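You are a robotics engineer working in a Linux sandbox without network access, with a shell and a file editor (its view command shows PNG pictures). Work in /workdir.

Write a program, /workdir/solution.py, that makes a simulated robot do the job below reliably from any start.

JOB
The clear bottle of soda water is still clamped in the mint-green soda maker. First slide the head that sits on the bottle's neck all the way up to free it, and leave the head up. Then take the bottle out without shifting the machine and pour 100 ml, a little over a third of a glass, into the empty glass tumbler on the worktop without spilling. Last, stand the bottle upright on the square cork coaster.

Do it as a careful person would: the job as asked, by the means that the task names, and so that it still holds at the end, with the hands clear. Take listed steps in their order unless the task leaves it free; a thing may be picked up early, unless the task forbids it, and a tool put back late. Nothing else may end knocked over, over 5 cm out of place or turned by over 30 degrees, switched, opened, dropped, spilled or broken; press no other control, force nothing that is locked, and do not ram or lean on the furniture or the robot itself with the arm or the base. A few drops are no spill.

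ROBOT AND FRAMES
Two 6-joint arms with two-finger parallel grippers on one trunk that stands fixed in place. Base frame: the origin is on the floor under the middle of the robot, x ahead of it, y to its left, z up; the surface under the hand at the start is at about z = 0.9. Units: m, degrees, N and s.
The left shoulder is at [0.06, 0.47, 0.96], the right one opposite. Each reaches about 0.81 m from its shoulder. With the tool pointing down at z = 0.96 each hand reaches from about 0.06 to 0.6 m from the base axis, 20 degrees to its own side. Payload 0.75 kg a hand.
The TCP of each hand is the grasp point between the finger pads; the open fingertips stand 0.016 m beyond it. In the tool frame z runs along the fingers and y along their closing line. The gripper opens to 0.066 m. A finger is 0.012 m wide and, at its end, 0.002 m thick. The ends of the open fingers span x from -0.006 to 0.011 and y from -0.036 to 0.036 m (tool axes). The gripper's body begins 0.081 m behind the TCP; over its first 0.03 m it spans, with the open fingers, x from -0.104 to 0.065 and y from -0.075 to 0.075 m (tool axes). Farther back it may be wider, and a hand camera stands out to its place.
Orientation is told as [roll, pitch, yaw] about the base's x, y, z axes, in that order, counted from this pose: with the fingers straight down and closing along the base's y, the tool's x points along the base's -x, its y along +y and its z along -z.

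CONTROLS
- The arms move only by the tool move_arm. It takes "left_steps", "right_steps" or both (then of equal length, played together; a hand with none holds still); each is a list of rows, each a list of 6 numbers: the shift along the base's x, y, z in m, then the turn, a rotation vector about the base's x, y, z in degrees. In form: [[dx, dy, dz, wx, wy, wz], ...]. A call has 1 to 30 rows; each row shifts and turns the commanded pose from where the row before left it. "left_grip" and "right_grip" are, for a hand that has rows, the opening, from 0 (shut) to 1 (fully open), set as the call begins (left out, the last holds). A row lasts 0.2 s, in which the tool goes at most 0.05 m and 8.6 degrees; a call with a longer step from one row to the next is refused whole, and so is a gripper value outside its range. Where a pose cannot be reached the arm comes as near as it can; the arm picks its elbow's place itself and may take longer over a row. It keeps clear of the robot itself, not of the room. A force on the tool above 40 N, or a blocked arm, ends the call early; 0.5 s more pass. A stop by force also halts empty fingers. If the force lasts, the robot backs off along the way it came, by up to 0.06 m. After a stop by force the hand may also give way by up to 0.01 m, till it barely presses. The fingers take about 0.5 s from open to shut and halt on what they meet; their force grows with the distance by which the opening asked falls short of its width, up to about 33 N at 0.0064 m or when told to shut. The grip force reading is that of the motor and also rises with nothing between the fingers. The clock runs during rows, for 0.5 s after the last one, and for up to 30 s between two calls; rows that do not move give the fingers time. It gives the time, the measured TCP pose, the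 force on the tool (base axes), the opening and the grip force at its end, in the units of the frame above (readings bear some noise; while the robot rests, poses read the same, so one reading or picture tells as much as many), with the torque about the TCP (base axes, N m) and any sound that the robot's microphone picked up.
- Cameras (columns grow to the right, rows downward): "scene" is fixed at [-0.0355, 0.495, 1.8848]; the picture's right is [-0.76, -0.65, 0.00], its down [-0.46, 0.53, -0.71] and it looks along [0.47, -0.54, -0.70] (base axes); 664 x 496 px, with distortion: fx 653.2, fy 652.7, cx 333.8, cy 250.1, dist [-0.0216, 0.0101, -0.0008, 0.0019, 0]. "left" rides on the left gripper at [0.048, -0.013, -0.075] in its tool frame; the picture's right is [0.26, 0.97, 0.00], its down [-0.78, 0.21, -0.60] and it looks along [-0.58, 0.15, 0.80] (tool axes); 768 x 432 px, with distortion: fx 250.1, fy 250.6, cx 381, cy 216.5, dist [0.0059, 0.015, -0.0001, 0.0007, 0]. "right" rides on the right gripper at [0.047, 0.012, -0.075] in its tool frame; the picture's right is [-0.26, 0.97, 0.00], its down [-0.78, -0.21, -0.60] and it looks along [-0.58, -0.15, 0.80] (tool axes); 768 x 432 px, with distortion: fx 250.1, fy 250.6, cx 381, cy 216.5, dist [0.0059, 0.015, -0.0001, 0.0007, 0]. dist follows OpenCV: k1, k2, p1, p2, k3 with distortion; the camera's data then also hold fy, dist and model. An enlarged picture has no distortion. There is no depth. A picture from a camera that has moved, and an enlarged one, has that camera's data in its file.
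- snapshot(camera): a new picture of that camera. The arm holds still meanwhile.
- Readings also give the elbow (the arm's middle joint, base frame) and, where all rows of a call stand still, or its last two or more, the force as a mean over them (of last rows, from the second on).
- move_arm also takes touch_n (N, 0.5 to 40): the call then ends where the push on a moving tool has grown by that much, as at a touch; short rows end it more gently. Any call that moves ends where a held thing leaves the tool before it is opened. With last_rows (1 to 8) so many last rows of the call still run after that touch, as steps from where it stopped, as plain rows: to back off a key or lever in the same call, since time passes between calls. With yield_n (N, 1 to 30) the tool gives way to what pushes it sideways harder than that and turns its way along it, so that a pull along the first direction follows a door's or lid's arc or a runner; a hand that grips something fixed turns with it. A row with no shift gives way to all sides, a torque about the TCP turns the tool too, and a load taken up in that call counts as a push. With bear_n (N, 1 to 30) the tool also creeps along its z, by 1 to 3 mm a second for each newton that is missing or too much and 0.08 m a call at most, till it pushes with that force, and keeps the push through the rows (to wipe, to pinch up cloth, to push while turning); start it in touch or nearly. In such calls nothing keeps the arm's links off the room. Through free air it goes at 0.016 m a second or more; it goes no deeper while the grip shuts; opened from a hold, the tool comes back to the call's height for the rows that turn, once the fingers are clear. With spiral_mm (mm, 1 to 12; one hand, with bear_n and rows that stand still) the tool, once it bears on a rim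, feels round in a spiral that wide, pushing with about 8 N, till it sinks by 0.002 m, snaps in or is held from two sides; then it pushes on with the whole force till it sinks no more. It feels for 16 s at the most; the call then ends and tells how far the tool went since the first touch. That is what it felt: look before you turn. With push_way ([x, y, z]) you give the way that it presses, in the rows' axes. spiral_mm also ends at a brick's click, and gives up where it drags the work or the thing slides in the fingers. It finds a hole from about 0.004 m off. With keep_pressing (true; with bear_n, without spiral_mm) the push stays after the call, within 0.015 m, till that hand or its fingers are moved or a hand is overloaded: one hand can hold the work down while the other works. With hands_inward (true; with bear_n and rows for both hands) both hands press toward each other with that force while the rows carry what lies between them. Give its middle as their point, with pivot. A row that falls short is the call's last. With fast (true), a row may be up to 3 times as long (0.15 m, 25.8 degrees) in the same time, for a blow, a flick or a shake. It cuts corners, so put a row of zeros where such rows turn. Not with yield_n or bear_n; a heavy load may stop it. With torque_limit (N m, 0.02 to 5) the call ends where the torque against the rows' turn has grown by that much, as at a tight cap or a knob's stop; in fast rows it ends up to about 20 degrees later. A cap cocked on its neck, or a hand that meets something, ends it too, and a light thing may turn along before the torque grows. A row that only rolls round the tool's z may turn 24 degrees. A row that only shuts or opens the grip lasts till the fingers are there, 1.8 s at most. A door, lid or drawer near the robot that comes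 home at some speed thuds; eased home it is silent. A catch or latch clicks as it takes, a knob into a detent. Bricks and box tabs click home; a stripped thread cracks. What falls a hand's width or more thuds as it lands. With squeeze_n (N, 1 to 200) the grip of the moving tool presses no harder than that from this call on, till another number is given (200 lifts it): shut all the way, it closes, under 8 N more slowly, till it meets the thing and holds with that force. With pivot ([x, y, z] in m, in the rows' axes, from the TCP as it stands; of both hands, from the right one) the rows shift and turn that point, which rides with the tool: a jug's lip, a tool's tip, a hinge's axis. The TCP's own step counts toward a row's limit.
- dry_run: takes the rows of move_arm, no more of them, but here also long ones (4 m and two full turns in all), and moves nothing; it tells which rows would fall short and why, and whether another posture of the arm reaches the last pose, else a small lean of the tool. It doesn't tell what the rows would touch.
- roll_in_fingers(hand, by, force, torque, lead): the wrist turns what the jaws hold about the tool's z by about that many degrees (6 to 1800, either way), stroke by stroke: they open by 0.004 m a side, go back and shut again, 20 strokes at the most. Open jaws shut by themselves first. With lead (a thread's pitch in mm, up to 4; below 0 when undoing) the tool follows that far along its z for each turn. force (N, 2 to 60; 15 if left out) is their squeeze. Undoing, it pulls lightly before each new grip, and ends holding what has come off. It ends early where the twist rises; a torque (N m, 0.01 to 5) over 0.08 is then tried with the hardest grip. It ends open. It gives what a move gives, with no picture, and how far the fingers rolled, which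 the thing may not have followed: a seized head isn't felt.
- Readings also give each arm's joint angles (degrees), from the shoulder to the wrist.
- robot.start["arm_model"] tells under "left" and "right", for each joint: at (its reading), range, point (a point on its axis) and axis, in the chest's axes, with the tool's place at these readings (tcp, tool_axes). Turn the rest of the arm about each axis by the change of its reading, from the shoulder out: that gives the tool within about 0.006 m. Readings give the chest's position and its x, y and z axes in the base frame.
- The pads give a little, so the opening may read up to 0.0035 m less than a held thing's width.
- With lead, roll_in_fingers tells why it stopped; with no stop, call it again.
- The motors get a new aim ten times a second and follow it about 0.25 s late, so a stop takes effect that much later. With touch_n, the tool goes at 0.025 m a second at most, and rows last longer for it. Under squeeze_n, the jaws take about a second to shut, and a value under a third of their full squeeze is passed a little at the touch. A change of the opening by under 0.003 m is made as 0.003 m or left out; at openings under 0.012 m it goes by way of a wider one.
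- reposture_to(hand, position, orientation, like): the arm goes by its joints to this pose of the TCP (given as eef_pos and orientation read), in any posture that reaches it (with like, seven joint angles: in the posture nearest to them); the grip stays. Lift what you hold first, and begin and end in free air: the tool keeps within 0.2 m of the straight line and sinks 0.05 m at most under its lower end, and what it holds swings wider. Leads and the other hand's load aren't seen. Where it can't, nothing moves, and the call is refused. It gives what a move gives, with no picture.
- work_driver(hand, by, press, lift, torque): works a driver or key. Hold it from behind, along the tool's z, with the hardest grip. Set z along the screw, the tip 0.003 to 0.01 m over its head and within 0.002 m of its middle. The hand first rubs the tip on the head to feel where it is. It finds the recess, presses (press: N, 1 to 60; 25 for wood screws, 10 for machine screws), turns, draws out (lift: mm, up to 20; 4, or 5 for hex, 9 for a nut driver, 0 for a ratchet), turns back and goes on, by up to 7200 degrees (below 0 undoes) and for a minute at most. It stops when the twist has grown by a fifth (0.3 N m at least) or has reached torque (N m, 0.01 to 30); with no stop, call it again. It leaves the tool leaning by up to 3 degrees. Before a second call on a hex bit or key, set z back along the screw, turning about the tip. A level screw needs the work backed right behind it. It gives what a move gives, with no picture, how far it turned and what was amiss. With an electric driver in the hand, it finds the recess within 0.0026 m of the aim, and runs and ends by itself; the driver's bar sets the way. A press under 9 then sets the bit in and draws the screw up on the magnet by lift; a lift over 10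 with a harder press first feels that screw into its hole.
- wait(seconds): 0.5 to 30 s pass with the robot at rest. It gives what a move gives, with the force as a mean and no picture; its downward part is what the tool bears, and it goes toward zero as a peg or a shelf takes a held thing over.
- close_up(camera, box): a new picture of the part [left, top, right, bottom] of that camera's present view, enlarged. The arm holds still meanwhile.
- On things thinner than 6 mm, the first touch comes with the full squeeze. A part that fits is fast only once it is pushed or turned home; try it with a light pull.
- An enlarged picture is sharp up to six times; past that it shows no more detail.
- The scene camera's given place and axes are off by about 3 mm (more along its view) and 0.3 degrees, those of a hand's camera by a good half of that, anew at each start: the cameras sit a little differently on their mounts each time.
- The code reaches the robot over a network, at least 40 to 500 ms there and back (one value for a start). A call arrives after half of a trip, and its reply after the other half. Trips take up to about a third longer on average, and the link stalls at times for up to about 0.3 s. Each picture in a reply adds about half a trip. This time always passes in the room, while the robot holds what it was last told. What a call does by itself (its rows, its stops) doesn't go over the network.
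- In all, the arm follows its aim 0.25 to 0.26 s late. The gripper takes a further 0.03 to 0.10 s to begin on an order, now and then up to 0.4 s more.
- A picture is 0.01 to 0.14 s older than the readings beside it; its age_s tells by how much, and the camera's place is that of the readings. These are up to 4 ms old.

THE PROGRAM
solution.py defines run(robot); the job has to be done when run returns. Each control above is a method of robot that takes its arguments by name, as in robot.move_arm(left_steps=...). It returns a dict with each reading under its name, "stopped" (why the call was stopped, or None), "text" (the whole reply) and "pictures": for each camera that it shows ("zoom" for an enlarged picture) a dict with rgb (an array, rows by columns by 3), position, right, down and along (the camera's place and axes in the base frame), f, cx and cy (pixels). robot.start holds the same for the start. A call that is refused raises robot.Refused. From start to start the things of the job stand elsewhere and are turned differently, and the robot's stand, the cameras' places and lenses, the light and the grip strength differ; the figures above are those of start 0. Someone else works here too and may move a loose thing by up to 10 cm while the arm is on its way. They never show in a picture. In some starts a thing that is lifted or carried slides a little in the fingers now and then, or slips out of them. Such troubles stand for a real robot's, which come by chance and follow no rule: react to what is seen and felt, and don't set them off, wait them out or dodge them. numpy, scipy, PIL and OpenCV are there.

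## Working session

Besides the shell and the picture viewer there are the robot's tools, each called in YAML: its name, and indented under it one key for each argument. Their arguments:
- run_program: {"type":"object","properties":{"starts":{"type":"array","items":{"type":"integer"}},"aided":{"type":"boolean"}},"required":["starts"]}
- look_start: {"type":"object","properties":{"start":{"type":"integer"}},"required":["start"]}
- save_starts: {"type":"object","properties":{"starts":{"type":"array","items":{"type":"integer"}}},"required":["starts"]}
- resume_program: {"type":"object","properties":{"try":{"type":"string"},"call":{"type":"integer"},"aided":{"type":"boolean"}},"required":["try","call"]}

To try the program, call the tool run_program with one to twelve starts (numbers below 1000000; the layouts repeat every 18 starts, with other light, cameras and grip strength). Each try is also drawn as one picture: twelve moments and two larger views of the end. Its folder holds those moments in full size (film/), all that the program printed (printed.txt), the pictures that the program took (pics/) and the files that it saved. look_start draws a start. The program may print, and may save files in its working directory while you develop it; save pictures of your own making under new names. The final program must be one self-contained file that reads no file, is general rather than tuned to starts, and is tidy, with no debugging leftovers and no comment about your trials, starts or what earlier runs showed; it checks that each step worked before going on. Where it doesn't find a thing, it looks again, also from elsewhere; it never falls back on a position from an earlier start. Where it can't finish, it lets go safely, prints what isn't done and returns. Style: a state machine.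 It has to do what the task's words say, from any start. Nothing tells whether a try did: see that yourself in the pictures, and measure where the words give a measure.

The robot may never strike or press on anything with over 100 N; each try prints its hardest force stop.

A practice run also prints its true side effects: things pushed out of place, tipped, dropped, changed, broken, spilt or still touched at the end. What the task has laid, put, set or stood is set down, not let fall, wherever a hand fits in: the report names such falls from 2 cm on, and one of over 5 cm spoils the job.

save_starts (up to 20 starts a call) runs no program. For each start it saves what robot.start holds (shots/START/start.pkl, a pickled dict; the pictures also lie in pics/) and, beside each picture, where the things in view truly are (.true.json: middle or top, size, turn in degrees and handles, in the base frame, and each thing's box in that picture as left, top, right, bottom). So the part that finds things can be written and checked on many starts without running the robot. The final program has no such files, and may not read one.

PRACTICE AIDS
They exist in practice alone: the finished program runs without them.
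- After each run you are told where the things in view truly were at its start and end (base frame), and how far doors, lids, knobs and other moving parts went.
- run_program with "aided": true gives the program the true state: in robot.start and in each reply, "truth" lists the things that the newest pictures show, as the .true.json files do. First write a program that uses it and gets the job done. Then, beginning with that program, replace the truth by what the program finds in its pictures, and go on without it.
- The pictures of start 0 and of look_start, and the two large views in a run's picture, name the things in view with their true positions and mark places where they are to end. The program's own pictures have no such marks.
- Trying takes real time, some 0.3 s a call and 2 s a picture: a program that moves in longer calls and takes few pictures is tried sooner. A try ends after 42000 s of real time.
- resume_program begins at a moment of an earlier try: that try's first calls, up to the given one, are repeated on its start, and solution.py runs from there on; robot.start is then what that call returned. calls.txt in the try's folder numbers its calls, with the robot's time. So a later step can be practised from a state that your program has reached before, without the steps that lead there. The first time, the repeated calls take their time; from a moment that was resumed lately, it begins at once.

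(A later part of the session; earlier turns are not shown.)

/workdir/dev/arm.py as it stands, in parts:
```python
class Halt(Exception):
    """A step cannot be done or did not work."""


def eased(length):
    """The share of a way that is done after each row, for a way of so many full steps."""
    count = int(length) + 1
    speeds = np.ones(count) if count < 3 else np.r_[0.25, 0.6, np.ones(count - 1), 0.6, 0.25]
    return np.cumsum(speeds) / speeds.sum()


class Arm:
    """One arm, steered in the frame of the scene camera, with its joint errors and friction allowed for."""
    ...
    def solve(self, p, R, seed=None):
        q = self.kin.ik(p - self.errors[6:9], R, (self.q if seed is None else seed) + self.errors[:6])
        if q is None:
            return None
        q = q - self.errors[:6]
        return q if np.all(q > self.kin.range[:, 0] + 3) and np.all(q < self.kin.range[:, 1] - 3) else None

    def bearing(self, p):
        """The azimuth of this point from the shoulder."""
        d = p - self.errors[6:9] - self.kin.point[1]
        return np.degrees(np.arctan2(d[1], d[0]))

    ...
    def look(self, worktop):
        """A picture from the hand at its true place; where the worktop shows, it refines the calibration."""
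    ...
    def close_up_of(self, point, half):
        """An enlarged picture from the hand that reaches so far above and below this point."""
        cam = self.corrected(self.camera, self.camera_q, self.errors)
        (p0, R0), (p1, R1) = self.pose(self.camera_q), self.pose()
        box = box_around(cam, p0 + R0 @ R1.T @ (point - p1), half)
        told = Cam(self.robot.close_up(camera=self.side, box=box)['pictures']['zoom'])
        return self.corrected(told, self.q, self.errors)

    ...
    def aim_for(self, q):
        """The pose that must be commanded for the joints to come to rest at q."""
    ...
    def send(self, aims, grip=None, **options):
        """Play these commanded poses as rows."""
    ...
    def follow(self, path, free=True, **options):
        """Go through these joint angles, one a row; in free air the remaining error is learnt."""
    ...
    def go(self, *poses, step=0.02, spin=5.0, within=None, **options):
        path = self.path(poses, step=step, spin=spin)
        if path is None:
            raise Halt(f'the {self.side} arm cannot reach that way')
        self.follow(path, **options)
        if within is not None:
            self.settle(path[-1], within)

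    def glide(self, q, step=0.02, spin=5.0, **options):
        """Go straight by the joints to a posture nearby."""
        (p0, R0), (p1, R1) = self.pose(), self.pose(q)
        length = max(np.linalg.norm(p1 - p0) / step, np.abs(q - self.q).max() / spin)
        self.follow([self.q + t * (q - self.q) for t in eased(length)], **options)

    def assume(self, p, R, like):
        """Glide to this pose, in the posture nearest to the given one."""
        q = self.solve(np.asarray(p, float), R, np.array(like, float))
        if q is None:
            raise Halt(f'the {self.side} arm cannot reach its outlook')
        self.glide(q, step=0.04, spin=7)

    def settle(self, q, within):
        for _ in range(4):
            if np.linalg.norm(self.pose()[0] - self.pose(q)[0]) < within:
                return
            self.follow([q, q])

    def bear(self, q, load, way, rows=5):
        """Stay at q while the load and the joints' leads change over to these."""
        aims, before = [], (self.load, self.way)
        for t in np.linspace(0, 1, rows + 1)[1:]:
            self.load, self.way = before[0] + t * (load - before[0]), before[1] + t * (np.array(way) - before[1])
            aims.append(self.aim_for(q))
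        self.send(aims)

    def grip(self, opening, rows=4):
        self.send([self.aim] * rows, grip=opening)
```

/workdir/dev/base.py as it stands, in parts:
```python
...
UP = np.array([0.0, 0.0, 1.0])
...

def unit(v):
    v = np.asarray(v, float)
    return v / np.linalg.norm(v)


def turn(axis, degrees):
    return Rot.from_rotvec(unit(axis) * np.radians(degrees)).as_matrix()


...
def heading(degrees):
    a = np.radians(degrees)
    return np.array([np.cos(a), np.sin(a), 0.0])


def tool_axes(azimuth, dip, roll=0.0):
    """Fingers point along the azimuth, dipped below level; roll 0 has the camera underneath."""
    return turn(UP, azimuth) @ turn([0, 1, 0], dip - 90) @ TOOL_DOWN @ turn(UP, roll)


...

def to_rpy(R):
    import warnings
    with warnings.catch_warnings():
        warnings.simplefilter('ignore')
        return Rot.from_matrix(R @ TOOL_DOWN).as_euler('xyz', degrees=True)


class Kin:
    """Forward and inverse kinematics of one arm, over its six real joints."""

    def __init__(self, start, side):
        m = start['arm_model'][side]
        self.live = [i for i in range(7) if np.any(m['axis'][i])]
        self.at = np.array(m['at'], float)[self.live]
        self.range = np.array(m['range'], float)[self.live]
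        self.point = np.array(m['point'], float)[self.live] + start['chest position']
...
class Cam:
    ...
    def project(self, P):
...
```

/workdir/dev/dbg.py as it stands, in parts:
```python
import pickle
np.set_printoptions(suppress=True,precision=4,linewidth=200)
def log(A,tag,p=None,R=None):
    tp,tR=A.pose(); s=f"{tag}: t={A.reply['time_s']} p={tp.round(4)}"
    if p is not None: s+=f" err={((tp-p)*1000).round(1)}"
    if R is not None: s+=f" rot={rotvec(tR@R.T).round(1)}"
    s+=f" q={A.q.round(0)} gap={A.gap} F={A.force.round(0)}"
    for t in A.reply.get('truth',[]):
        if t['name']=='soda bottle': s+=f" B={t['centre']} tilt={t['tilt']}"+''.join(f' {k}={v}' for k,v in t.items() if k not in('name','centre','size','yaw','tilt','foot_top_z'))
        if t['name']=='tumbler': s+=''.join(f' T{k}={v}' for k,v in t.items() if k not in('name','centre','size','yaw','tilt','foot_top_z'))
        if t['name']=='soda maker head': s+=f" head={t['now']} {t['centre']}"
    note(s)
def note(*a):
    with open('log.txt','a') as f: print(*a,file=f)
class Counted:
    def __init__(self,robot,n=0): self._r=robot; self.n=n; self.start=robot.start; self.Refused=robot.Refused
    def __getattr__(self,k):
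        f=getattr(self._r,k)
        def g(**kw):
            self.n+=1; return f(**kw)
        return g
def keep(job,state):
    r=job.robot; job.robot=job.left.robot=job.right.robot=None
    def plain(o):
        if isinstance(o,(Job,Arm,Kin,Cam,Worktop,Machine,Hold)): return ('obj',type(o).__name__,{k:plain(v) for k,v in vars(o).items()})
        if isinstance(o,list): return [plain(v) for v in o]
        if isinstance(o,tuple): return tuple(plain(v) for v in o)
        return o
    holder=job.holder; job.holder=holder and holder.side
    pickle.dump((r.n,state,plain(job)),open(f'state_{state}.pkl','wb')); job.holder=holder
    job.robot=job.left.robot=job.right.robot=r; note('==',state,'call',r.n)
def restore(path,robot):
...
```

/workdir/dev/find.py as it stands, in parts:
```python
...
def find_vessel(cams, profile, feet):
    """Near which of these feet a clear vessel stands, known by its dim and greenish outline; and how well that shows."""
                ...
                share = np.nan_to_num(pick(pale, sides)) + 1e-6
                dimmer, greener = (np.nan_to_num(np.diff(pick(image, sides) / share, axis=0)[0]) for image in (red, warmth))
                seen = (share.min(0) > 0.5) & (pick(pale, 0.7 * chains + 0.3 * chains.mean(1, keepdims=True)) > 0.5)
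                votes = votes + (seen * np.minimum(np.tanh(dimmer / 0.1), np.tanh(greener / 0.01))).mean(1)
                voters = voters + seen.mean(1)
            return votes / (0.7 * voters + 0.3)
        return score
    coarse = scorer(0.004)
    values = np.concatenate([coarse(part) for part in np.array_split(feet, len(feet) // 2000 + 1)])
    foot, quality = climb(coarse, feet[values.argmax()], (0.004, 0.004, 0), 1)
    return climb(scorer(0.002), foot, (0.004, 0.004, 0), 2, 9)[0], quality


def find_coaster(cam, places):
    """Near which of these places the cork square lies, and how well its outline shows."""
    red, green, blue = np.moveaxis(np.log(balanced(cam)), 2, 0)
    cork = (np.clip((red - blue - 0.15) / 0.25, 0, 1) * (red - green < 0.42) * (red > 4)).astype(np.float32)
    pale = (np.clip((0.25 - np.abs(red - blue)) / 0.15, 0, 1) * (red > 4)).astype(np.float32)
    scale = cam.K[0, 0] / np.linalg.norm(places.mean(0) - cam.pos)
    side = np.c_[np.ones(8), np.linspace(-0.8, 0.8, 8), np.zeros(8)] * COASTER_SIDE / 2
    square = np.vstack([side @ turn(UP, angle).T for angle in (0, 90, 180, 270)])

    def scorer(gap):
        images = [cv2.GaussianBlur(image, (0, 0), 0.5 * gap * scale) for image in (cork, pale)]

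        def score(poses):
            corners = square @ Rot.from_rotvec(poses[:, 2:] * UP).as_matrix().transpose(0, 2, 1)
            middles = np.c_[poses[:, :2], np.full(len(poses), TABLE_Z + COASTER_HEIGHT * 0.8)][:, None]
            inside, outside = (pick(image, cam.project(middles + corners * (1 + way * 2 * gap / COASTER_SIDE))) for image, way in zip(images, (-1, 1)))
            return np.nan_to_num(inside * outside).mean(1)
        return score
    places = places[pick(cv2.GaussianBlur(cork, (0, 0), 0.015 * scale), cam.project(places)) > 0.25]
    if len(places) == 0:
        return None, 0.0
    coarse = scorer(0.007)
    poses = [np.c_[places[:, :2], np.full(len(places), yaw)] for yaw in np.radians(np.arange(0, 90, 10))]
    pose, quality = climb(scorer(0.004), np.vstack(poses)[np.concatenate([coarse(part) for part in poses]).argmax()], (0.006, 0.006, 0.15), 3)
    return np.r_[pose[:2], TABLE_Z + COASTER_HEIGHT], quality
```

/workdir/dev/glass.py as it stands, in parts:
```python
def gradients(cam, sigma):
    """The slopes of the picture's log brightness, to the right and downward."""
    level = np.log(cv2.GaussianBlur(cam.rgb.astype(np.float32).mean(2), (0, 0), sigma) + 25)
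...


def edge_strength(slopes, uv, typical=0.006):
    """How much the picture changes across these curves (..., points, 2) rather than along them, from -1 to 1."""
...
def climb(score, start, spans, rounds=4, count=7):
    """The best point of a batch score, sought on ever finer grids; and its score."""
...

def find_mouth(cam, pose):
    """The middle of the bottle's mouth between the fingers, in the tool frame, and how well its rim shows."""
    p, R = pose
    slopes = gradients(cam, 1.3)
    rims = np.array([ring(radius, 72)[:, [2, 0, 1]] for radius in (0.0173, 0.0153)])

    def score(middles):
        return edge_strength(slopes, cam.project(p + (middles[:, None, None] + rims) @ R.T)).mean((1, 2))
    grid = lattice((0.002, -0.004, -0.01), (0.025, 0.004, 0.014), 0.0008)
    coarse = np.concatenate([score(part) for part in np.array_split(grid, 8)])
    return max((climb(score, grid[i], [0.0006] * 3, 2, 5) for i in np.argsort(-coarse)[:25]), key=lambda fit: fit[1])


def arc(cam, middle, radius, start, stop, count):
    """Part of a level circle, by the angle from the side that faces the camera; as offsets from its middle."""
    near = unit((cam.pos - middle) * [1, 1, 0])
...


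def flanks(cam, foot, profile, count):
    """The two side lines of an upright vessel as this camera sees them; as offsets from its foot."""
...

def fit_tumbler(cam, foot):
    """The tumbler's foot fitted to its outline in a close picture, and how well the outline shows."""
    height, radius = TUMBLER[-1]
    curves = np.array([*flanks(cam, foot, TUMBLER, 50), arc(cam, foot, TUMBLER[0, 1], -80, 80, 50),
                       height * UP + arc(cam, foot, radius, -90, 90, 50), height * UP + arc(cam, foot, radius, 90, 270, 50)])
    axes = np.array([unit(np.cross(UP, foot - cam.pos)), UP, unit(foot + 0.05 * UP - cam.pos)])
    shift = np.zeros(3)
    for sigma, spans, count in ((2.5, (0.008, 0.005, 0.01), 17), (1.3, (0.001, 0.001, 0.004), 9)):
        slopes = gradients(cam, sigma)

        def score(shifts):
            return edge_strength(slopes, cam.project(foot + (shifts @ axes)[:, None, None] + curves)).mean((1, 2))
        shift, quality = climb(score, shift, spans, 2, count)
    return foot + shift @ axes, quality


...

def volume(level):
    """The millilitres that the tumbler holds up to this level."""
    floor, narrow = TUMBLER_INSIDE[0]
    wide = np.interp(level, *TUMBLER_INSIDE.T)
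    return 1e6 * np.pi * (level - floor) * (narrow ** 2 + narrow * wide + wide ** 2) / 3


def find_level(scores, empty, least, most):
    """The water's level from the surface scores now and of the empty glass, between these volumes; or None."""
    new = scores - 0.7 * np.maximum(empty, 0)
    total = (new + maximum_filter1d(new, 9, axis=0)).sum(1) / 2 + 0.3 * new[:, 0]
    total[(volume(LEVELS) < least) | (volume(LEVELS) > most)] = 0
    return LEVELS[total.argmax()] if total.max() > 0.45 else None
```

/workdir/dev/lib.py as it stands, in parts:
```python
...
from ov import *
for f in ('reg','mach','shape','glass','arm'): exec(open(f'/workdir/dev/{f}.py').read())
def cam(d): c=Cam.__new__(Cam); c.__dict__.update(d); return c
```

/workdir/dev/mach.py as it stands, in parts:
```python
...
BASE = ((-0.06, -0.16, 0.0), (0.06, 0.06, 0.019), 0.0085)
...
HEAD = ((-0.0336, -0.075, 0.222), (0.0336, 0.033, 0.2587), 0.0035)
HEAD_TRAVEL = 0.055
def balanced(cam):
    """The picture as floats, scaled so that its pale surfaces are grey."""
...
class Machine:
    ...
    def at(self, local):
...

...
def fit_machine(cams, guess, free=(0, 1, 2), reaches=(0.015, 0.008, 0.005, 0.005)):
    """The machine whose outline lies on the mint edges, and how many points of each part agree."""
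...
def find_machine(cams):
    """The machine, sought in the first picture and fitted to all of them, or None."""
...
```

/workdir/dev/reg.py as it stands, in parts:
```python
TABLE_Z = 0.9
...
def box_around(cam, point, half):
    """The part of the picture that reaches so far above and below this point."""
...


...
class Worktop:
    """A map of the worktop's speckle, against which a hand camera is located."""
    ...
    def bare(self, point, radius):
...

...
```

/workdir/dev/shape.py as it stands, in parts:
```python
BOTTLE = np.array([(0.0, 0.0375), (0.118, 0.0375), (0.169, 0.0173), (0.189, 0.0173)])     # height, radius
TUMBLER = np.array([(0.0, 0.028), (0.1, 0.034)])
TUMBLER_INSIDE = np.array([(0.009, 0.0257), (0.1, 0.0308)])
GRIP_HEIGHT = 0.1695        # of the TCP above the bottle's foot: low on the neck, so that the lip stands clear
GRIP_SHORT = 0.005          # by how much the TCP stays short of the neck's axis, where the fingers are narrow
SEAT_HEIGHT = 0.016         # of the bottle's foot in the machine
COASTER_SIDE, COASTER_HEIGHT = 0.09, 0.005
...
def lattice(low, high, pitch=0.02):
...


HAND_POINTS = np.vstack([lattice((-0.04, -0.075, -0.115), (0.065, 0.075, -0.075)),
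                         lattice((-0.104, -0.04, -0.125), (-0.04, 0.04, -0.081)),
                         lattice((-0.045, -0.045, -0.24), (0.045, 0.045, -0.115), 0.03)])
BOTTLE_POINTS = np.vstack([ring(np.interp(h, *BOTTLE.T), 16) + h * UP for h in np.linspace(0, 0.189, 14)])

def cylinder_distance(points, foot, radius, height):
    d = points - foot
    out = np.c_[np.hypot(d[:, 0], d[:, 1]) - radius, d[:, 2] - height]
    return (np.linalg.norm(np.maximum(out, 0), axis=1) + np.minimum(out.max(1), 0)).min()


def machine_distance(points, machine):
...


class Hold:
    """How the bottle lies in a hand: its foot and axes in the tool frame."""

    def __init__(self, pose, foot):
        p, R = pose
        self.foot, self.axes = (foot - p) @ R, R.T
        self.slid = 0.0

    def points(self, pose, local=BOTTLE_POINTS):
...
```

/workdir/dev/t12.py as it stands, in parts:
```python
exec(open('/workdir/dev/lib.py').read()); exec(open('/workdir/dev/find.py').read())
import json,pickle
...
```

View /workdir/pics/a.png

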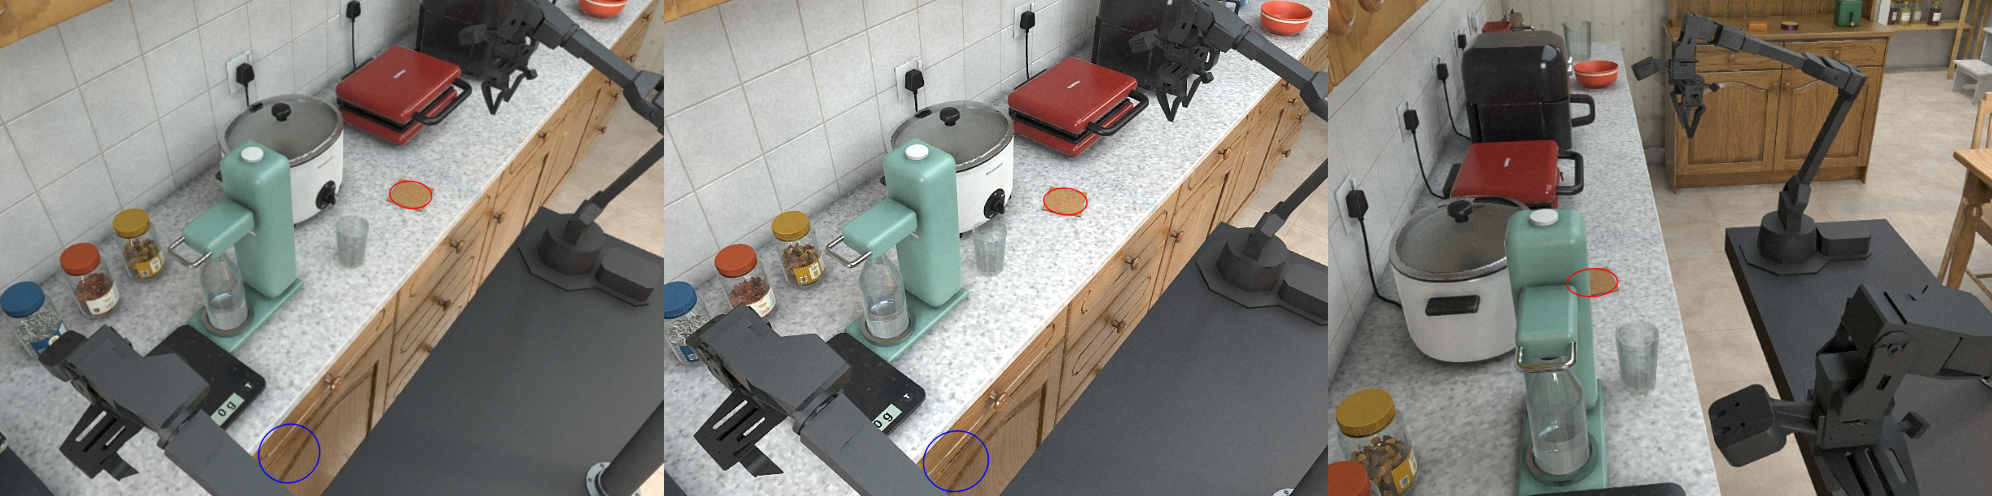

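```bash
cd /workdir; python - <<'E'
s=open('dev/find.py').read()
a=s.index('def find_coaster')
s=s[:a]+'''def find_coaster(cams, places):
    """Near which of these places the cork square lies, and how well its outline shows."""
    side = np.c_[np.ones(8), np.linspace(-0.8, 0.8, 8), np.zeros(8)]
    square = np.vstack([side @ turn(UP, angle).T for angle in (0, 90, 180, 270)])
    places = places + COASTER_HEIGHT * UP
    views, likely = [], np.zeros(len(places), bool)
    for cam in cams:
        red, green, blue = np.moveaxis(np.log(balanced(cam)), 2, 0)
        cork = (np.clip((red - blue - 0.15) / 0.25, 0, 1) * (red - green < 0.42) * (red > 4)).astype(np.float32)
        pale = (np.clip((0.25 - np.abs(red - blue)) / 0.15, 0, 1) * (red > 4)).astype(np.float32)
        scale = cam.K[0, 0] / np.linalg.norm(places.mean(0) - cam.pos)
        views.append((cam, cork, pale, scale))
        likely |= pick(cv2.GaussianBlur(cork, (0, 0), 0.015 * scale), cam.project(places)) > 0.25
    if not likely.any():
        return None, 0.0

    def scorer(gap):
        blurred = [[cv2.GaussianBlur(image, (0, 0), 0.4 * gap * scale) for image in (cork, pale)] for _, cork, pale, scale in views]

        def score(poses):
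            outline = square @ Rot.from_rotvec(poses[:, 3:] * UP).as_matrix().transpose(0, 2, 1)
            inside, outside = (poses[:, None, :3] + outline * (COASTER_SIDE / 2 + offset) for offset in (-gap, gap))
            return sum(np.nan_to_num(pick(cork, cam.project(inside)) * pick(pale, cam.project(outside))).mean(1)
                       for cam, (cork, pale) in zip(cams, blurred))
        return score
    poses = np.vstack([np.c_[places[likely], np.full(likely.sum(), yaw)] for yaw in np.radians(np.arange(0, 90, 10))])
    pose, quality = climb(scorer(0.004), best_of(scorer(0.007), poses), (0.006, 0.006, 0, 0.15), 3)
    return pose[:3], quality
'''
s=s.replace('''    values = np.concatenate([coarse(part) for part in np.array_split(feet, len(feet) // 2000 + 1)])
    foot, quality = climb(coarse, feet[values.argmax()], (0.004, 0.004, 0), 1)
''','''    foot, quality = climb(coarse, best_of(coarse, feet), (0.004, 0.004, 0), 1)
''')
open('dev/find.py','w').write(s)

s=open('dev/glass.py').read()
s=s.replace('''def find_mouth(''','''def best_of(score, points):
    return points[np.concatenate([score(part) for part in np.array_split(points, len(points) // 2000 + 1)]).argmax()]


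def find_mouth(''')
a=s.index('def fit_tumbler')
s=s[:a]+'''def volume(level):
    """The millilitres that the tumbler holds up to this level."""
    floor, narrow = TUMBLER_INSIDE[0]
    wide = np.interp(level, *TUMBLER_INSIDE.T)
    return 1e6 * np.pi * (level - floor) * (narrow ** 2 + narrow * wide + wide ** 2) / 3


class Gauge:
    """Reads the water's level in close pictures of the tumbler, all taken from one place."""
    LEVELS = np.arange(0.009, 0.09, 0.00025)

    def __init__(self, cam, foot):
        height, radius = TUMBLER[-1]
        curves = np.array([*flanks(cam, foot, TUMBLER, 50), arc(cam, foot, TUMBLER[0, 1], -80, 80, 50),
                           height * UP + arc(cam, foot, radius, -90, 90, 50), height * UP + arc(cam, foot, radius, 90, 270, 50)])
        axes = np.array([unit(np.cross(UP, foot - cam.pos)), UP, unit(foot + 0.05 * UP - cam.pos)])
        shift = np.zeros(3)
        for sigma, spans, count in ((2.5, (0.008, 0.005, 0.008), 17), (1.5, (0.001, 0.001, 0.004), 9)):
            slopes = gradients(cam, sigma)

            def score(shifts):
                return edge_strength(slopes, cam.project(foot + (shifts @ axes)[:, None, None] + curves)).mean((1, 2))
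            shift, self.quality = climb(score, shift, spans, 2, count)
        self.foot = foot + shift @ axes
        self.outline = cam.project(self.foot + curves)
        halves = np.array([arc(cam, self.foot, 1, -75, 75, 60), arc(cam, self.foot, 1, 105, 255, 60)])
        levels = self.LEVELS[:, None, None, None]
        self.surfaces = cam.project(self.foot + levels * UP + np.interp(levels, *TUMBLER_INSIDE.T) * halves)
        self.before = np.maximum(edge_strength(slopes, self.surfaces, 0.008).mean(2), 0)

    def read(self, cam, least, most):
        """The millilitres within these bounds whose surface shows its near and far edge, or None."""
        slopes = gradients(cam, 1.5)
        note('outline', round(edge_strength(slopes, self.outline).mean() / self.quality, 2))
        if edge_strength(slopes, self.outline).mean() < 0.3 * self.quality:
            raise Halt('the tumbler is no longer in its place')
        new = edge_strength(slopes, self.surfaces, 0.008).mean(2) - 0.7 * self.before
        total = (new + maximum_filter1d(new, 9, axis=0)).sum(1) / 2 + 0.3 * new[:, 0]
        amounts = volume(self.LEVELS)
        note('free peak', round(amounts[total.argmax()], 1), round(total.max(), 2))
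        total[(amounts < least) | (amounts > most)] = 0
        return amounts[total.argmax()] if total.max() > 0.45 else None
'''
open('dev/glass.py','w').write(s)

s=open('dev/arm.py').read()
s=s.replace('''class Halt(Exception):
    """A step cannot be done or did not work."""


''','\n\n')
s=s.replace('''    def grip(self, opening, rows=4):''','''    def roll(self, degrees, rate, rest=0):
        """Turn the last joint alone, by so many degrees a row, then keep still for some rows."""
        p, R = self.aim
        aims = [(p, R @ turn(UP, degrees * t)) for t in eased(abs(degrees) / rate)]
        self.send(aims + aims[-1:] * rest)

    def grip(self, opening, rows=4):''')
open('dev/arm.py','w').write(s)
s=open('dev/base.py').read()
s=s.replace('''

def unit(v):''','''

class Halt(Exception):
    """A step cannot be done or did not work."""


def unit(v):''')
a=s.index('def to_rpy'); b=s.index('class Kin')
s=s[:a]+s[b:]
open('dev/base.py','w').write(s)
E
cp dev/job.py dev/job_old.py
cat > dev/job.py <<'E'


PORTION = 100.0             # ml
FIRST_TILT = 72.0           # degrees; no water runs yet, and from here on the wrist alone tilts the bottle
LAST_TILT = 105.0           # degrees; the bottle is empty
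YIELD = 20.0                # ml that leave the bottle for each degree of tilt
SLIDE_LIMIT = 0.003         # after a longer slide in the fingers the bottle is gripped anew
HOMES = {'left': (np.array([0.28, 0.29, 1.17]), tool_axes(-20, 25, 180)),
         'right': (np.array([0.33, -0.33, 1.19]), tool_axes(0, 30, 180))}


def level_posture(arm, point, swing):
    """A rough posture for a level hand at this point, turned outward from the arm's own bearing."""
    azimuth = arm.bearing(point) - arm.sign * swing / 2
    return np.array([-azimuth, 0, 110, -120, 50, -50.0]) if arm.sign > 0 else np.array([azimuth, 0, 110, 115, -60, 60.0])


def apart(a, b):
    return np.linalg.norm((a - b)[:2])


class Job:
    """The state machine. Each state is a method that does one step, checks it and names the next state."""

    def __init__(self, robot):
        self.robot = robot
        self.left, self.right = Arm(robot, 'left'), Arm(robot, 'right')
        self.scene = Cam(robot.start['pictures']['scene'])
        self.worktop = self.machine = self.tumbler = self.coaster = None
        self.views = []
        self.bottle = None                  # its foot, while it stands outside the machine
        self.holder = self.hold = None      # the arm that has the bottle, and how
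        self.azimuth = 0.0                  # of the hand that pours
        self.tilt = self.furthest = FIRST_TILT
        self.poured = 0.0
        self.head_up = self.taken_out = self.filled = self.placed = False
        self.mishaps = 0

    # Looking

    def zoom(self, point, half):
        """An enlarged scene picture that reaches so far above and below this point."""
        return Cam(self.robot.close_up(camera='scene', box=box_around(self.scene, point, half))['pictures']['zoom'])

    def pictures_of(self, point, hands):
        """Ever more pictures of this place: from above and these hands, from the other hands, from elsewhere."""
        cams = [self.zoom(point + 0.05 * UP, 0.16)] + [arm.look(self.worktop) for arm in hands]
        yield cams
        cams += [arm.look(self.worktop) for arm in (self.left, self.right) if arm not in hands]
        yield cams
        free = [arm for arm in (self.left, self.right) if arm is not self.holder]
        for arm in free:
            self.go_home(arm)
        yield cams[1:] + [self.zoom(point + 0.05 * UP, 0.2)] + [arm.look(self.worktop) for arm in free]

    def places(self, near=None):
        """Spots of the worktop where a loose thing can stand, all or those near a point."""
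        spots = self.machine.at(lattice((-0.22, -0.75, 0), (0.1, 0.1, 0), 0.005)[::2])
        local = (spots - self.machine.origin) @ self.machine.axes
        keep = (local[:, 0] < BASE[0][0] - 0.025) | (local[:, 1] < BASE[0][1] - 0.025)
        return spots[keep if near is None else keep & (np.linalg.norm((spots - near)[:, :2], axis=1) < 0.15)]

    def locate(self, name, near, hands=()):
        """Where the tumbler, the coaster or the standing bottle is now."""
        places = self.places(near)
        if name == 'tumbler' and self.bottle is not None:
            places = places[np.linalg.norm(places - self.bottle, axis=1) > 0.06]
        for cams in self.pictures_of(near, hands):
            place, quality = find_coaster(cams, places) if name == 'coaster' else find_vessel(cams, BOTTLE if name == 'bottle' else TUMBLER, places)
            note('locate', name, len(cams), place, round(quality, 2), place is not None and ((place - near) * 1000).round(1))
            if quality > (0.5 if name == 'coaster' else 0.6):
                return place
        raise Halt(f'the {name} is not to be seen')

    def head_lift(self):
        """How far the head stands above its lowest place, or None if that cannot be seen."""
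        cams = [self.zoom(self.machine.at([0, -0.05, 0.27]), 0.12), self.left.look(self.worktop)]
        fits = [fit_machine(cams, Machine(*self.machine.pose[:3], lift), free=(0, 1, 2, 3)) for lift in np.linspace(0, HEAD_TRAVEL, 5)]
        machine, agreeing = max(fits, key=lambda fit: fit[1][2])
        note('head_lift', machine.pose, agreeing, [(round(m.lift, 4), a[2]) for m, a in fits])
        return machine.lift if agreeing[2] >= 15 and agreeing[1] >= 20 else None

    # Planning

    def room(self, points):
        """How far these points are from the machine and from the row of appliances that begins beside it."""
        local = (points - self.machine.origin) @ self.machine.axes
        beside = np.maximum.reduce([0.025 - local[:, 0], local[:, 1] + 0.2, local[:, 2] - 0.25])
        return min(machine_distance(points, self.machine), beside.min())

    def clearance(self, pose, hold=None):
        """How far the hand, and the bottle in it, are from the things on the worktop."""
        points = hand_points(pose, hold)
        vessels = [(self.tumbler, TUMBLER)] + ([] if self.bottle is None else [(self.bottle, BOTTLE)])
        return min(self.room(points), *(cylinder_distance(points, foot, *shape.max(0)) for foot, shape in vessels))

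    def travel(self, arm, goal):
        """Joint angles along the lowest way to this pose that keeps clear, or None."""
        begin, hold = arm.pose(), self.hold if arm is self.holder else None
        margin = min(0.02, self.clearance(begin, hold) - 0.003, self.clearance(goal, hold) - 0.003)
        for height, back in itertools.product((0, 0.245, 0.305), (0, 0.03, 0.06)):
            over = [(np.r_[p[0] - back, p[1], max(p[2], TABLE_Z + height)], R) for p, R in (begin, goal)]
            path = arm.path((over if height or back else []) + [goal])
            if path is not None and all(self.clearance(arm.pose(q), hold) >= margin for q in path):
                note('travel', arm.side, height, back, round(margin, 3))
                return path
        return None

    def move(self, arm, goal, within=None):
        path = self.travel(arm, goal)
        if path is None:
            raise Halt(f'the {arm.side} hand finds no clear way')
        arm.follow(path)
        if within is not None:
            arm.settle(path[-1], within)

    def go_home(self, arm):
        if np.linalg.norm(arm.pose()[0] - HOMES[arm.side][0]) > 0.02:
            self.move(arm, HOMES[arm.side])

    def neck_pose(self, arm, foot):
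        """The clearance and the pose in which this arm best holds the neck of a bottle that stands there."""
        options = []
        for swing in range(20, 61, 10):
            R = tool_axes(arm.bearing(foot) + arm.sign * swing, 0, 180)
            pose = foot + GRIP_HEIGHT * UP - GRIP_SHORT * R[:, 2], R
            q = arm.solve(*pose, level_posture(arm, foot, swing))
            if q is not None and q[2] > 35:
                options.append((min(self.clearance(pose), 0.035) - abs(swing - 30) * 1e-4 - max(60 - q[2], 0) * 6e-4, pose))
        return max(options, key=lambda option: option[0], default=(-1, None))

    def parking_place(self):
        """A bare spot of the worktop that both hands reach."""
        options = []
        for local in itertools.product((-0.145, -0.125, -0.1), np.arange(-0.5, -0.03, 0.02), (0,)):
            foot = self.machine.at(local)
            room = min(apart(foot, self.tumbler) - 0.072, apart(foot, self.coaster) - 0.09, self.room(foot + BOTTLE_POINTS))
            if room > 0.02 and self.worktop.bare(foot, 0.05):
                room = min(room, self.neck_pose(self.left, foot)[0], self.neck_pose(self.right, foot)[0])
                options.append((room - 0.02 * abs(foot[1] - 0.02), room, foot))
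        _, room, foot = max(options, key=lambda option: option[0], default=(0, 0, None))
        if room < 0.008:
            raise Halt('there is no free place to hand the bottle over')
        return foot

    def steadying_posture(self):
        """The right arm's posture with its fingertips on the column's top, beside the gas button."""
        tip = self.machine.at([-0.0295, -0.139, 0.335])
        for dip in range(20, -12, -2):
            R = tool_axes(self.right.bearing(tip), dip, 166)
            q = self.right.solve(tip - 0.016 * R[:, 2], R, np.array([50, 40, 50, 0, 30, 160.0]))
            if q is not None and q[2] > 19:
                return q
        raise Halt('the right hand cannot reach the machine to steady it')

    def pouring_pose(self, azimuth, tilt):
        """The tool pose with the bottle tilted so far to the left, its neck coming down over the tumbler's rim."""
        tilts = (0, 30, 55, FIRST_TILT)
        before, above = np.interp(tilt, tilts, (0.106, 0.084, 0.043, 0.026)), np.interp(tilt, tilts, (0.09, 0.081, 0.062, 0.044))
        neck = self.tumbler + (TUMBLER[-1, 0] + above) * UP - before * heading(azimuth + 90)
        return self.hold.pose(neck, turn(heading(azimuth), -tilt) @ tool_axes(azimuth, 0, 180), GRIP_HEIGHT * UP)

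    def pouring_azimuths(self):
        """The directions in which the right hand can pour, those with more room and a bent elbow first."""
        right, options = self.right, []
        for azimuth in range(-40, 51, 10):
            swing = right.bearing(self.tumbler) - azimuth
            poses = [self.pouring_pose(azimuth, tilt) for tilt in (0, 30, 55, FIRST_TILT, LAST_TILT)]
            seed = right.solve(*poses[0], level_posture(right, poses[0][0], swing)) if swing > 20 else None
            path = None if seed is None else right.path(poses[1:], seed=seed, spin=8)
            if path is not None and -92 < min(q[4] for q in path) and max(q[4] for q in path) < -12:
                room = min(self.room(hand_points(right.pose(q), self.hold)) for q in path)
                if room > 0.008:
                    options.append((min(room, 0.025) - 4e-4 * max(60 - min(q[2] for q in path), 0) - 1e-4 * abs(azimuth), azimuth))
        note('azimuths', [(round(merit, 4), azimuth) for merit, azimuth in sorted(options, reverse=True)])
        return [azimuth for _, azimuth in sorted(options, reverse=True)]

    def watch_tumbler(self):
        """Put the left hand where its camera sees the tumbler from the side, past the right hand."""
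        height, reach = 0.17, 0.26
        for azimuth in (-35, -25, -45, -15, -55, -5, -65):
            R = tool_axes(azimuth, np.degrees(np.arctan2(height - 0.03, reach)) - 17, 180)
            eye = self.tumbler + height * UP - reach * heading(azimuth)
            if azimuth < self.azimuth - 22 and machine_distance(np.linspace(eye, self.tumbler, 20), self.machine) > 0.028:
                path = self.travel(self.left, (eye - R @ [0.048, -0.013, -0.075], R))
                if path is not None and path[-1][4] > 15:
                    note('watch', azimuth, path[-1].round())
                    self.left.follow(path)
                    return
        raise Halt('the left hand cannot get a view of the tumbler')

    # Handling the head and the bottle

    def push_head_up(self):
        """Lift the head from beneath with one finger, by turning the wrist; tells how far it was felt to rise."""
        left, machine = self.left, self.machine
        R = tool_axes(machine.pose[2] - 12, -2, 270)
        ahead = R[:, 2]
        p = machine.at([-0.012, -0.055, 0.248 + machine.lift])
        left.go((p - 0.08 * ahead, R), within=0.002)
        left.go((p, R), step=0.01, within=0.0015)
        left.go((p + 0.005 * UP, R), step=0.005, free=False)
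        wrist, seed = p + 0.005 * UP - 0.2 * ahead, left.q

        def finger():
            tcp, axes = left.pose()
            return (tcp + 0.016 * axes[:, 2])[2] - 0.033 * abs(axes[2, 1]) - TABLE_Z - HEAD[0][2]

        def posture(rise):
            axes = turn(np.cross(ahead, UP), np.degrees(rise / 0.218)) @ R
            q = left.solve(wrist + 0.2 * axes[:, 2], axes, seed)
            if q is None:
                raise Halt('the left wrist cannot turn far enough')
            return q
        way = np.sign(posture(0.03) - posture(0)) * [0, 0, 0, 1, 1, 1]
        try:
            left.bear(posture(0), 13, way)
            offset = np.clip(finger() - machine.lift, -0.004, 0.001)
            log(left, 'preload %.1f' % (finger() * 1000))
            rise, trail = 0.0, []
            for count in range(16):
                rest = HEAD_TRAVEL + 0.001 + offset - finger()
                trail.append((rise, rest))
                stalled = rest < 0.008 and any(rise - before > 0.0035 and was - rest < 0.001 for before, was in trail)
                if rest < 0.0002 or stalled or rise > 0.08:
                    break
                step = np.clip(rest - 0.004 if rest > 0.008 else 0.7 * rest, 0.0013, 0.006 if count < 2 else 0.014)
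                left.send([left.aim_for(posture(rise + step * t)) for t in eased(step / 0.003)])
                rise += step
                log(left, 'rise %.1f finger %.1f' % (rise * 1000, finger() * 1000))
            return finger() - offset
        finally:
            top = left.q
            left.bear(top, 0, -way, 6)
            p, axes = left.pose(top)
            left.go((p - 0.007 * UP, axes), step=0.005, free=False)
            left.go((p - 0.007 * UP - 0.09 * axes[:, 2], axes), step=0.015)
            log(left, 'back')

    def pick(self, arm, pose, foot, height):
        """Grip the neck in this pose and lift the bottle; if it slides, put it down and grip anew."""
        for _ in range(4):
            arm.go(pose, step=0.01, within=0.0012)
            log(arm, 'at neck', *pose)
            arm.grip(0.0, 6)
            if not 0.028 < arm.gap < 0.042:
                raise Halt("the fingers did not shut on the bottle's neck")
            self.holder, self.hold, self.bottle = arm, Hold(arm.pose(), foot, arm.gap), None
            arm.load, arm.load_place = BOTTLE_WEIGHT, self.hold.foot + self.hold.axes @ (0.05 * UP)
            log(arm, 'shut', *pose)
            arm.go((arm.pose()[0] + height * UP, pose[1]), step=0.005)
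            log(arm, 'lift')
            if self.slide() < SLIDE_LIMIT:
                return
            self.let_go(foot, pose[1])
        raise Halt('the bottle keeps sliding in the fingers')

    def slide(self):
        """How far the bottle has slid down since it was gripped; the hold is brought up to date."""
        arm, hold = self.holder, self.hold
        if arm.gap < 0.02:
            raise Halt('the bottle has slipped out of the fingers')
        if hold.gap - arm.gap > 0.0007:
            p, R = arm.pose()
            mouth, quality = find_mouth(arm.close_up_of(p + R @ [0.014, 0, 0], 0.025), (p, R))
            expected = hold.foot + hold.axes @ (BOTTLE[-1, 0] * UP)
            further = max(expected[0] - mouth[0], 0) if quality > 0.25 else 2.5 * (hold.gap - arm.gap)
            note('slide', (mouth * 1000).round(1), round(quality, 2), (expected * 1000).round(1), hold.gap, arm.gap, further)
            hold.foot, hold.slid, hold.gap = hold.foot - further * hold.axes[:, 2], hold.slid + further, arm.gap
        return hold.slid

    def release(self):
        arm = self.holder
        arm.load, arm.load_place = 0.0, np.zeros(3)
        self.holder = self.hold = None
        arm.grip(1.0, 5)

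    def let_go(self, foot, R):
        """Lower the bottle till it stands there, and open the fingers."""
        arm, pose = self.holder, self.hold.pose(foot, R)
        path = arm.path([pose], step=0.005)
        if path is None:
            raise Halt(f'the {arm.side} hand cannot lower the bottle')
        arm.follow(path, free=False)
        log(arm, 'touch', *pose)
        arm.bear(path[-1], 0, arm.way, 4)
        self.release()
        log(arm, 'open', *pose)

    def hover(self, foot):
        """Carry the bottle to just above this place; tells the tool's axes there."""
        _, pose = self.neck_pose(self.holder, foot)
        if pose is None:
            raise Halt(f'the {self.holder.side} hand does not reach the place for the bottle')
        self.slide()
        self.move(self.holder, self.hold.pose(foot + 0.018 * UP, pose[1]), within=0.002)
        log(self.holder, 'hover')
        return pose[1]

    def set_down(self, foot, axes):
        arm = self.holder
        self.slide()
        self.let_go(foot, axes)
        self.bottle = foot
        p, R = arm.pose()
        arm.go((p + 0.06 * UP - 0.02 * R[:, 2], R), step=0.015)
        self.go_home(arm)

    def tilt_to(self, tilt, rate, rest=0):
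        change, self.tilt = tilt - self.tilt, tilt
        self.right.roll(-change, rate, rest)

    def glimpse(self):
        return self.left.close_up_of(self.tumbler + 0.06 * UP, 0.075)

    def trickle(self, gauge):
        """Tilt on in steps, so that the flow dies down as the level in the tumbler nears the portion."""
        gain, flowing, gap = 0.0, False, self.right.gap
        while self.poured + 0.3 * gain < PORTION - 4:
            if self.tilt > LAST_TILT:
                raise Halt('no more water comes')
            if abs(self.right.gap - gap) > 0.003:
                raise Halt('the bottle has moved in the fingers')
            wanted = np.clip(0.55 * (PORTION - self.poured), 4, 30)
            self.tilt_to(self.tilt + np.clip(gain / YIELD + (wanted - gain) / 12, 0, 2.5), 1.0, 4)
            self.furthest = self.tilt
            seen = gauge.read(self.glimpse(), self.poured - 6, self.poured + 65)
            if seen is None:
                gain = wanted if flowing else 0.0
                self.poured += gain
            else:
                gain, self.poured = max(seen - self.poured, 0), seen
                flowing |= gain > 3
            log(self.right, 'tilt %.2f seen %s poured %.1f' % (self.tilt, seen and round(seen, 1), self.poured))

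    # States

    def survey(self):
        """Find the things, and calibrate both arms against the worktop as the scene camera sees it."""
        left, right = self.left, self.right
        aside = np.array([-0.01, -0.02, 0.01]) * self.mishaps
        left.assume(aside + [0.28, 0.17, 1.18], tool_axes(-25, 30, 180), [70, -19, 110, -52, 53, -115])
        first, self.scene = self.scene, Cam(self.robot.snapshot(camera='scene')['pictures']['scene'])
        self.machine = find_machine([self.scene, first]) or find_machine([self.scene]) or find_machine([first])
        if self.machine is None:
            raise Halt('the soda maker is not to be seen')
        right.assume(aside + [0.33, -0.26, 1.18], tool_axes(60, 28, 180), [17, -32, 117, 49, 53, 122])
        above = [first, self.scene] + [self.zoom(self.machine.at([-0.08, y, 0]), 0.16) for y in (-0.15, -0.42)]
        self.worktop = Worktop(above)
        near = [left.look(self.worktop), right.look(self.worktop)]
        left.assume(aside + [0.30, 0.05, 1.16], tool_axes(-30, 20, 230), [77, -4, 101, -69, 47, -160])
        near.append(left.look(self.worktop))
        left.assume(self.machine.at([-0.17, 0.03, 0.2]), tool_axes(-15, 3, 180), [55, -20, 140, -120, 45, -50])
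        near.append(left.look(self.worktop))
        right.assume(aside + [0.33, -0.14, 1.2], tool_axes(25, 30, 90), [60, -15, 105, -40, 50, 130])
        near.append(right.look(self.worktop))
        note('calibration', left.errors[:6].round(1), right.errors[:6].round(1), [len(s[2]) for s in left.sightings], [len(s[2]) for s in right.sightings])
        if not left.sightings or not right.sightings:
            raise Halt("a hand's camera does not know the worktop again")
        self.views = above + near
        self.machine, _ = fit_machine(self.views, self.machine)
        tumbler, clear = find_vessel([self.scene] + near, TUMBLER, self.places())
        coaster, plain = find_coaster([self.scene] + near, self.places())
        note('things', self.machine.pose, tumbler, round(clear, 2), coaster, round(plain, 2))
        if clear < 0.55 or plain < 0.55:
            raise Halt('the tumbler or the coaster is not to be seen')
        self.tumbler, self.coaster = tumbler, coaster
        return 'raise_head'

    def raise_head(self):
        """The right hand holds the light machine down while the left slides the head up."""
        right, on = self.right, self.steadying_posture()
        p, R = right.pose(on)
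        right.assume(p - 0.09 * R[:, 2] + 0.02 * UP, R, on)
        near = right.q
        self.machine, _ = fit_machine(self.views + [right.look(self.worktop)], self.machine)
        on = self.steadying_posture()
        above = on - [0, 1.8, 0, 0, 0, 0]
        right.glide(above, grip=0.0)
        right.settle(above, 0.004)
        log(right, 'Rabove', *right.pose(above))
        try:
            right.glide(on, step=0.005, free=False)
            log(right, 'Ron', *right.pose(on))
            right.bear(on, -8, [0, 1, 0, 0, 0, 0], 10)
            log(right, 'Rpress', *right.pose(on))
            felt = self.push_head_up()
        finally:
            right.bear(on, 0, [0, -1, 0, 0, 0, 0], 8)
            right.glide(above, step=0.005, free=False)
            log(right, 'Roff')
            right.glide(near)
            log(right, 'Rback')
        seen = self.head_lift()
        lift = felt if seen is None else min(felt, seen)
        if lift < HEAD_TRAVEL - 0.005:
            self.machine = Machine(*self.machine.pose[:3], max(lift - 0.004, 0))
            raise Halt('the head is not all the way up')
        self.machine, self.head_up = Machine(*self.machine.pose[:3], HEAD_TRAVEL), True
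        return 'take_out'

    def take_out(self):
        """The left hand lifts the bottle by its neck out of the seat and draws it forward."""
        left, right = self.left, self.right
        if right.q[4] > 0:
            home = right.solve(*HOMES['right'], np.array([45, 0, 110, 110, -60, 90.0]))
            right.glide(np.r_[(right.q[:3] + home[:3]) / 2, 0, -15, right.q[5]], step=0.04, spin=7)
            right.glide(home, step=0.04, spin=7, grip=1.0)
            right.look(self.worktop)
        neck = self.machine.at([0, 0, SEAT_HEIGHT + GRIP_HEIGHT])
        R = tool_axes(max(self.machine.pose[2] - 15, left.bearing(neck) + 20), 0, 180)
        ahead = R[:, 2]
        left.go((neck - 0.11 * ahead, R), within=0.002)
        self.machine, agreeing = fit_machine([left.look(self.worktop), self.zoom(neck, 0.17)], self.machine)
        note('machine', self.machine.pose, agreeing)
        if agreeing.sum() < 40:
            raise Halt('the soda maker is not where it stood')
        foot = self.machine.at([0, 0, SEAT_HEIGHT])
        self.pick(left, (foot + GRIP_HEIGHT * UP, R), foot, 0.022)
        ways = [(left.pose()[0] - length * ahead, R) for length in (0.135, 0.11, 0.085)]
        left.go(max(ways, key=lambda pose: min(self.clearance(pose, self.hold), 0.012)), step=0.0125)
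        log(left, 'out')
        self.taken_out = True
        return 'park'

    def park(self):
        """Stand the bottle on a free spot, for the right hand to take it."""
        self.go_home(self.right if self.holder is self.left else self.left)
        self.tumbler = self.locate('tumbler', self.tumbler)
        self.coaster = self.locate('coaster', self.coaster)
        foot = self.parking_place()
        note('park', foot)
        self.set_down(foot, self.hover(foot))
        return 'pick_up'

    def pick_up(self):
        """Take the standing bottle by its neck, with the right hand if that reaches it."""
        self.bottle = self.locate('bottle', self.bottle)
        self.tumbler = self.locate('tumbler', self.tumbler)
        arm = self.right if self.neck_pose(self.right, self.bottle)[0] > 0.003 else self.left
        room, pose = self.neck_pose(arm, self.bottle)
        if room < 0.003:
            raise Halt('no hand reaches the bottle')
        p, R = pose
        self.move(arm, (p + 0.05 * UP - 0.05 * R[:, 2], R), within=0.003)
        before, self.bottle = self.bottle, self.locate('bottle', self.bottle, [arm])
        if apart(before, self.bottle) > 0.015 or np.linalg.norm(arm.pose()[0] - p) > 0.1:
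            raise Halt('the bottle is not where it stood')
        foot = np.r_[self.bottle[:2], TABLE_Z + COASTER_HEIGHT * (apart(self.bottle, self.coaster) < COASTER_SIDE / 2)]
        p = foot + GRIP_HEIGHT * UP - GRIP_SHORT * R[:, 2]
        arm.go((p - 0.03 * R[:, 2] + 0.003 * UP, R), step=0.015)
        self.pick(arm, (p, R), foot, 0.02)
        return self.next_state()

    def aim(self):
        """Bring the upright bottle beside the tumbler, and the left camera to where it sees the level."""
        self.go_home(self.left)
        self.tumbler = self.locate('tumbler', self.tumbler)
        for self.azimuth in self.pouring_azimuths():
            path = self.travel(self.right, self.pouring_pose(self.azimuth, 0))
            if path is not None:
                break
        else:
            raise Halt('the right hand cannot bring the bottle over the tumbler')
        self.right.follow(path)
        log(self.right, 'beside', *self.pouring_pose(self.azimuth, 0))
        if self.slide() > SLIDE_LIMIT:
            return 'park'
        self.watch_tumbler()
        before, self.tumbler = self.tumbler, self.locate('tumbler', self.tumbler, [self.left])
        if apart(before, self.tumbler) > 0.015 or apart(self.left.pose()[0], HOMES['left'][0]) < 0.02:
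            raise Halt('the tumbler is not where it stood')
        return 'pour'

    def pour(self):
        """Pour while the left camera reads the level; check it at rest, and top up if it falls short."""
        right = self.right
        try:
            self.tilt = FIRST_TILT
            right.go(*[self.pouring_pose(self.azimuth, tilt) for tilt in (30, 55, FIRST_TILT)], spin=4, within=0.003)
            log(right, 'tilted', *self.pouring_pose(self.azimuth, FIRST_TILT))
            gauge = Gauge(self.glimpse(), self.tumbler)
            note('gauge', ((gauge.foot - self.tumbler) * 1000).round(1), round(gauge.quality, 2))
            keep_gauge(self, gauge)
            if gauge.quality < 0.2:
                raise Halt('the tumbler does not show under the bottle')
            self.furthest = max(self.furthest - 6, FIRST_TILT)
            for _ in range(3):
                if self.furthest > self.tilt:
                    self.tilt_to(self.furthest, 1.5)
                self.trickle(gauge)
                self.tilt_to(self.tilt - 7, 3.0, 8)
                self.poured = gauge.read(self.glimpse(), self.poured - 25, self.poured + 40) or self.poured
                log(right, 'at rest %.1f' % self.poured)
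                if self.poured > PORTION - 8:
                    break
            self.filled = True
        finally:
            if right.gap > 0.02:
                self.tilt_to(FIRST_TILT, 3.0)
                right.go(*[self.pouring_pose(self.azimuth, tilt) for tilt in (55, 30, 0)], spin=4)
                log(right, 'upright')
        return 'stand'

    def stand(self):
        """Stand the bottle on the coaster."""
        self.go_home(self.left)
        self.coaster = self.locate('coaster', self.coaster)
        axes = self.hover(self.coaster)
        before, self.coaster = self.coaster, self.locate('coaster', self.coaster)
        if apart(before, self.coaster) > 0.008:
            raise Halt('the coaster is not where it lay')
        self.set_down(self.coaster, axes)
        return 'check'

    def check(self):
        """With both hands away, see that the bottle stands upright on the coaster."""
        self.bottle = self.locate('bottle', self.bottle, [self.right])
        self.coaster = self.locate('coaster', self.coaster, [self.right])
        if apart(self.bottle, self.coaster) > 0.02:
            raise Halt('the bottle does not stand on the coaster')
        self.placed = True
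        return None

    def next_state(self):
        if self.coaster is None:
            return 'survey'
        if not self.head_up:
            return 'raise_head'
        if self.holder is None:
            return 'take_out' if self.bottle is None else 'pick_up'
        if self.holder is self.left:
            return 'park'
        return 'stand' if self.filled else 'aim'

    def recover(self):
        """After a mishap: see whether the bottle is still held, and draw the empty hands back."""
        arm = self.holder
        if arm is not None:
            arm.grip(0.0, 3)
            if arm.gap < 0.02:
                foot = np.r_[self.hold.points(arm.pose(), np.zeros(3))[:2], TABLE_Z]
                self.bottle = foot if apart(foot, self.machine.origin) > 0.03 else None
                self.release()
        if self.head_up:
            for arm in (self.left, self.right):
                if arm is not self.holder and arm.q[4] * arm.sign > 0:
                    self.draw_back(arm)
        return self.next_state()

    def draw_back(self, arm):
        """Open this hand, back it away from the bottle and take it home."""
        arm.grip(1.0, 5)
        p, R = arm.pose()
        if apart(p, self.machine.origin if self.bottle is None else self.bottle) < 0.06:
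            arm.go((p - 0.07 * R[:, 2], R), step=0.015)
        self.go_home(arm)

    def give_up(self):
        """Stand the bottle down where that is safe, and leave it."""
        self.recover()
        if self.holder is not None:
            self.coaster = self.locate('coaster', self.coaster)
            foot = self.coaster if self.holder is self.right else self.parking_place()
            self.set_down(foot, self.hover(foot))
        return None

    def report(self):
        steps = {'the head is not up': self.head_up,
                 'the bottle is not out of the machine': self.taken_out,
                 f'the tumbler holds {self.poured:.0f} ml instead of {PORTION:.0f}': self.filled and abs(self.poured - PORTION) < 15,
                 'the bottle was not seen standing on the coaster': self.placed}
        missing = [text for text, done in steps.items() if not done]
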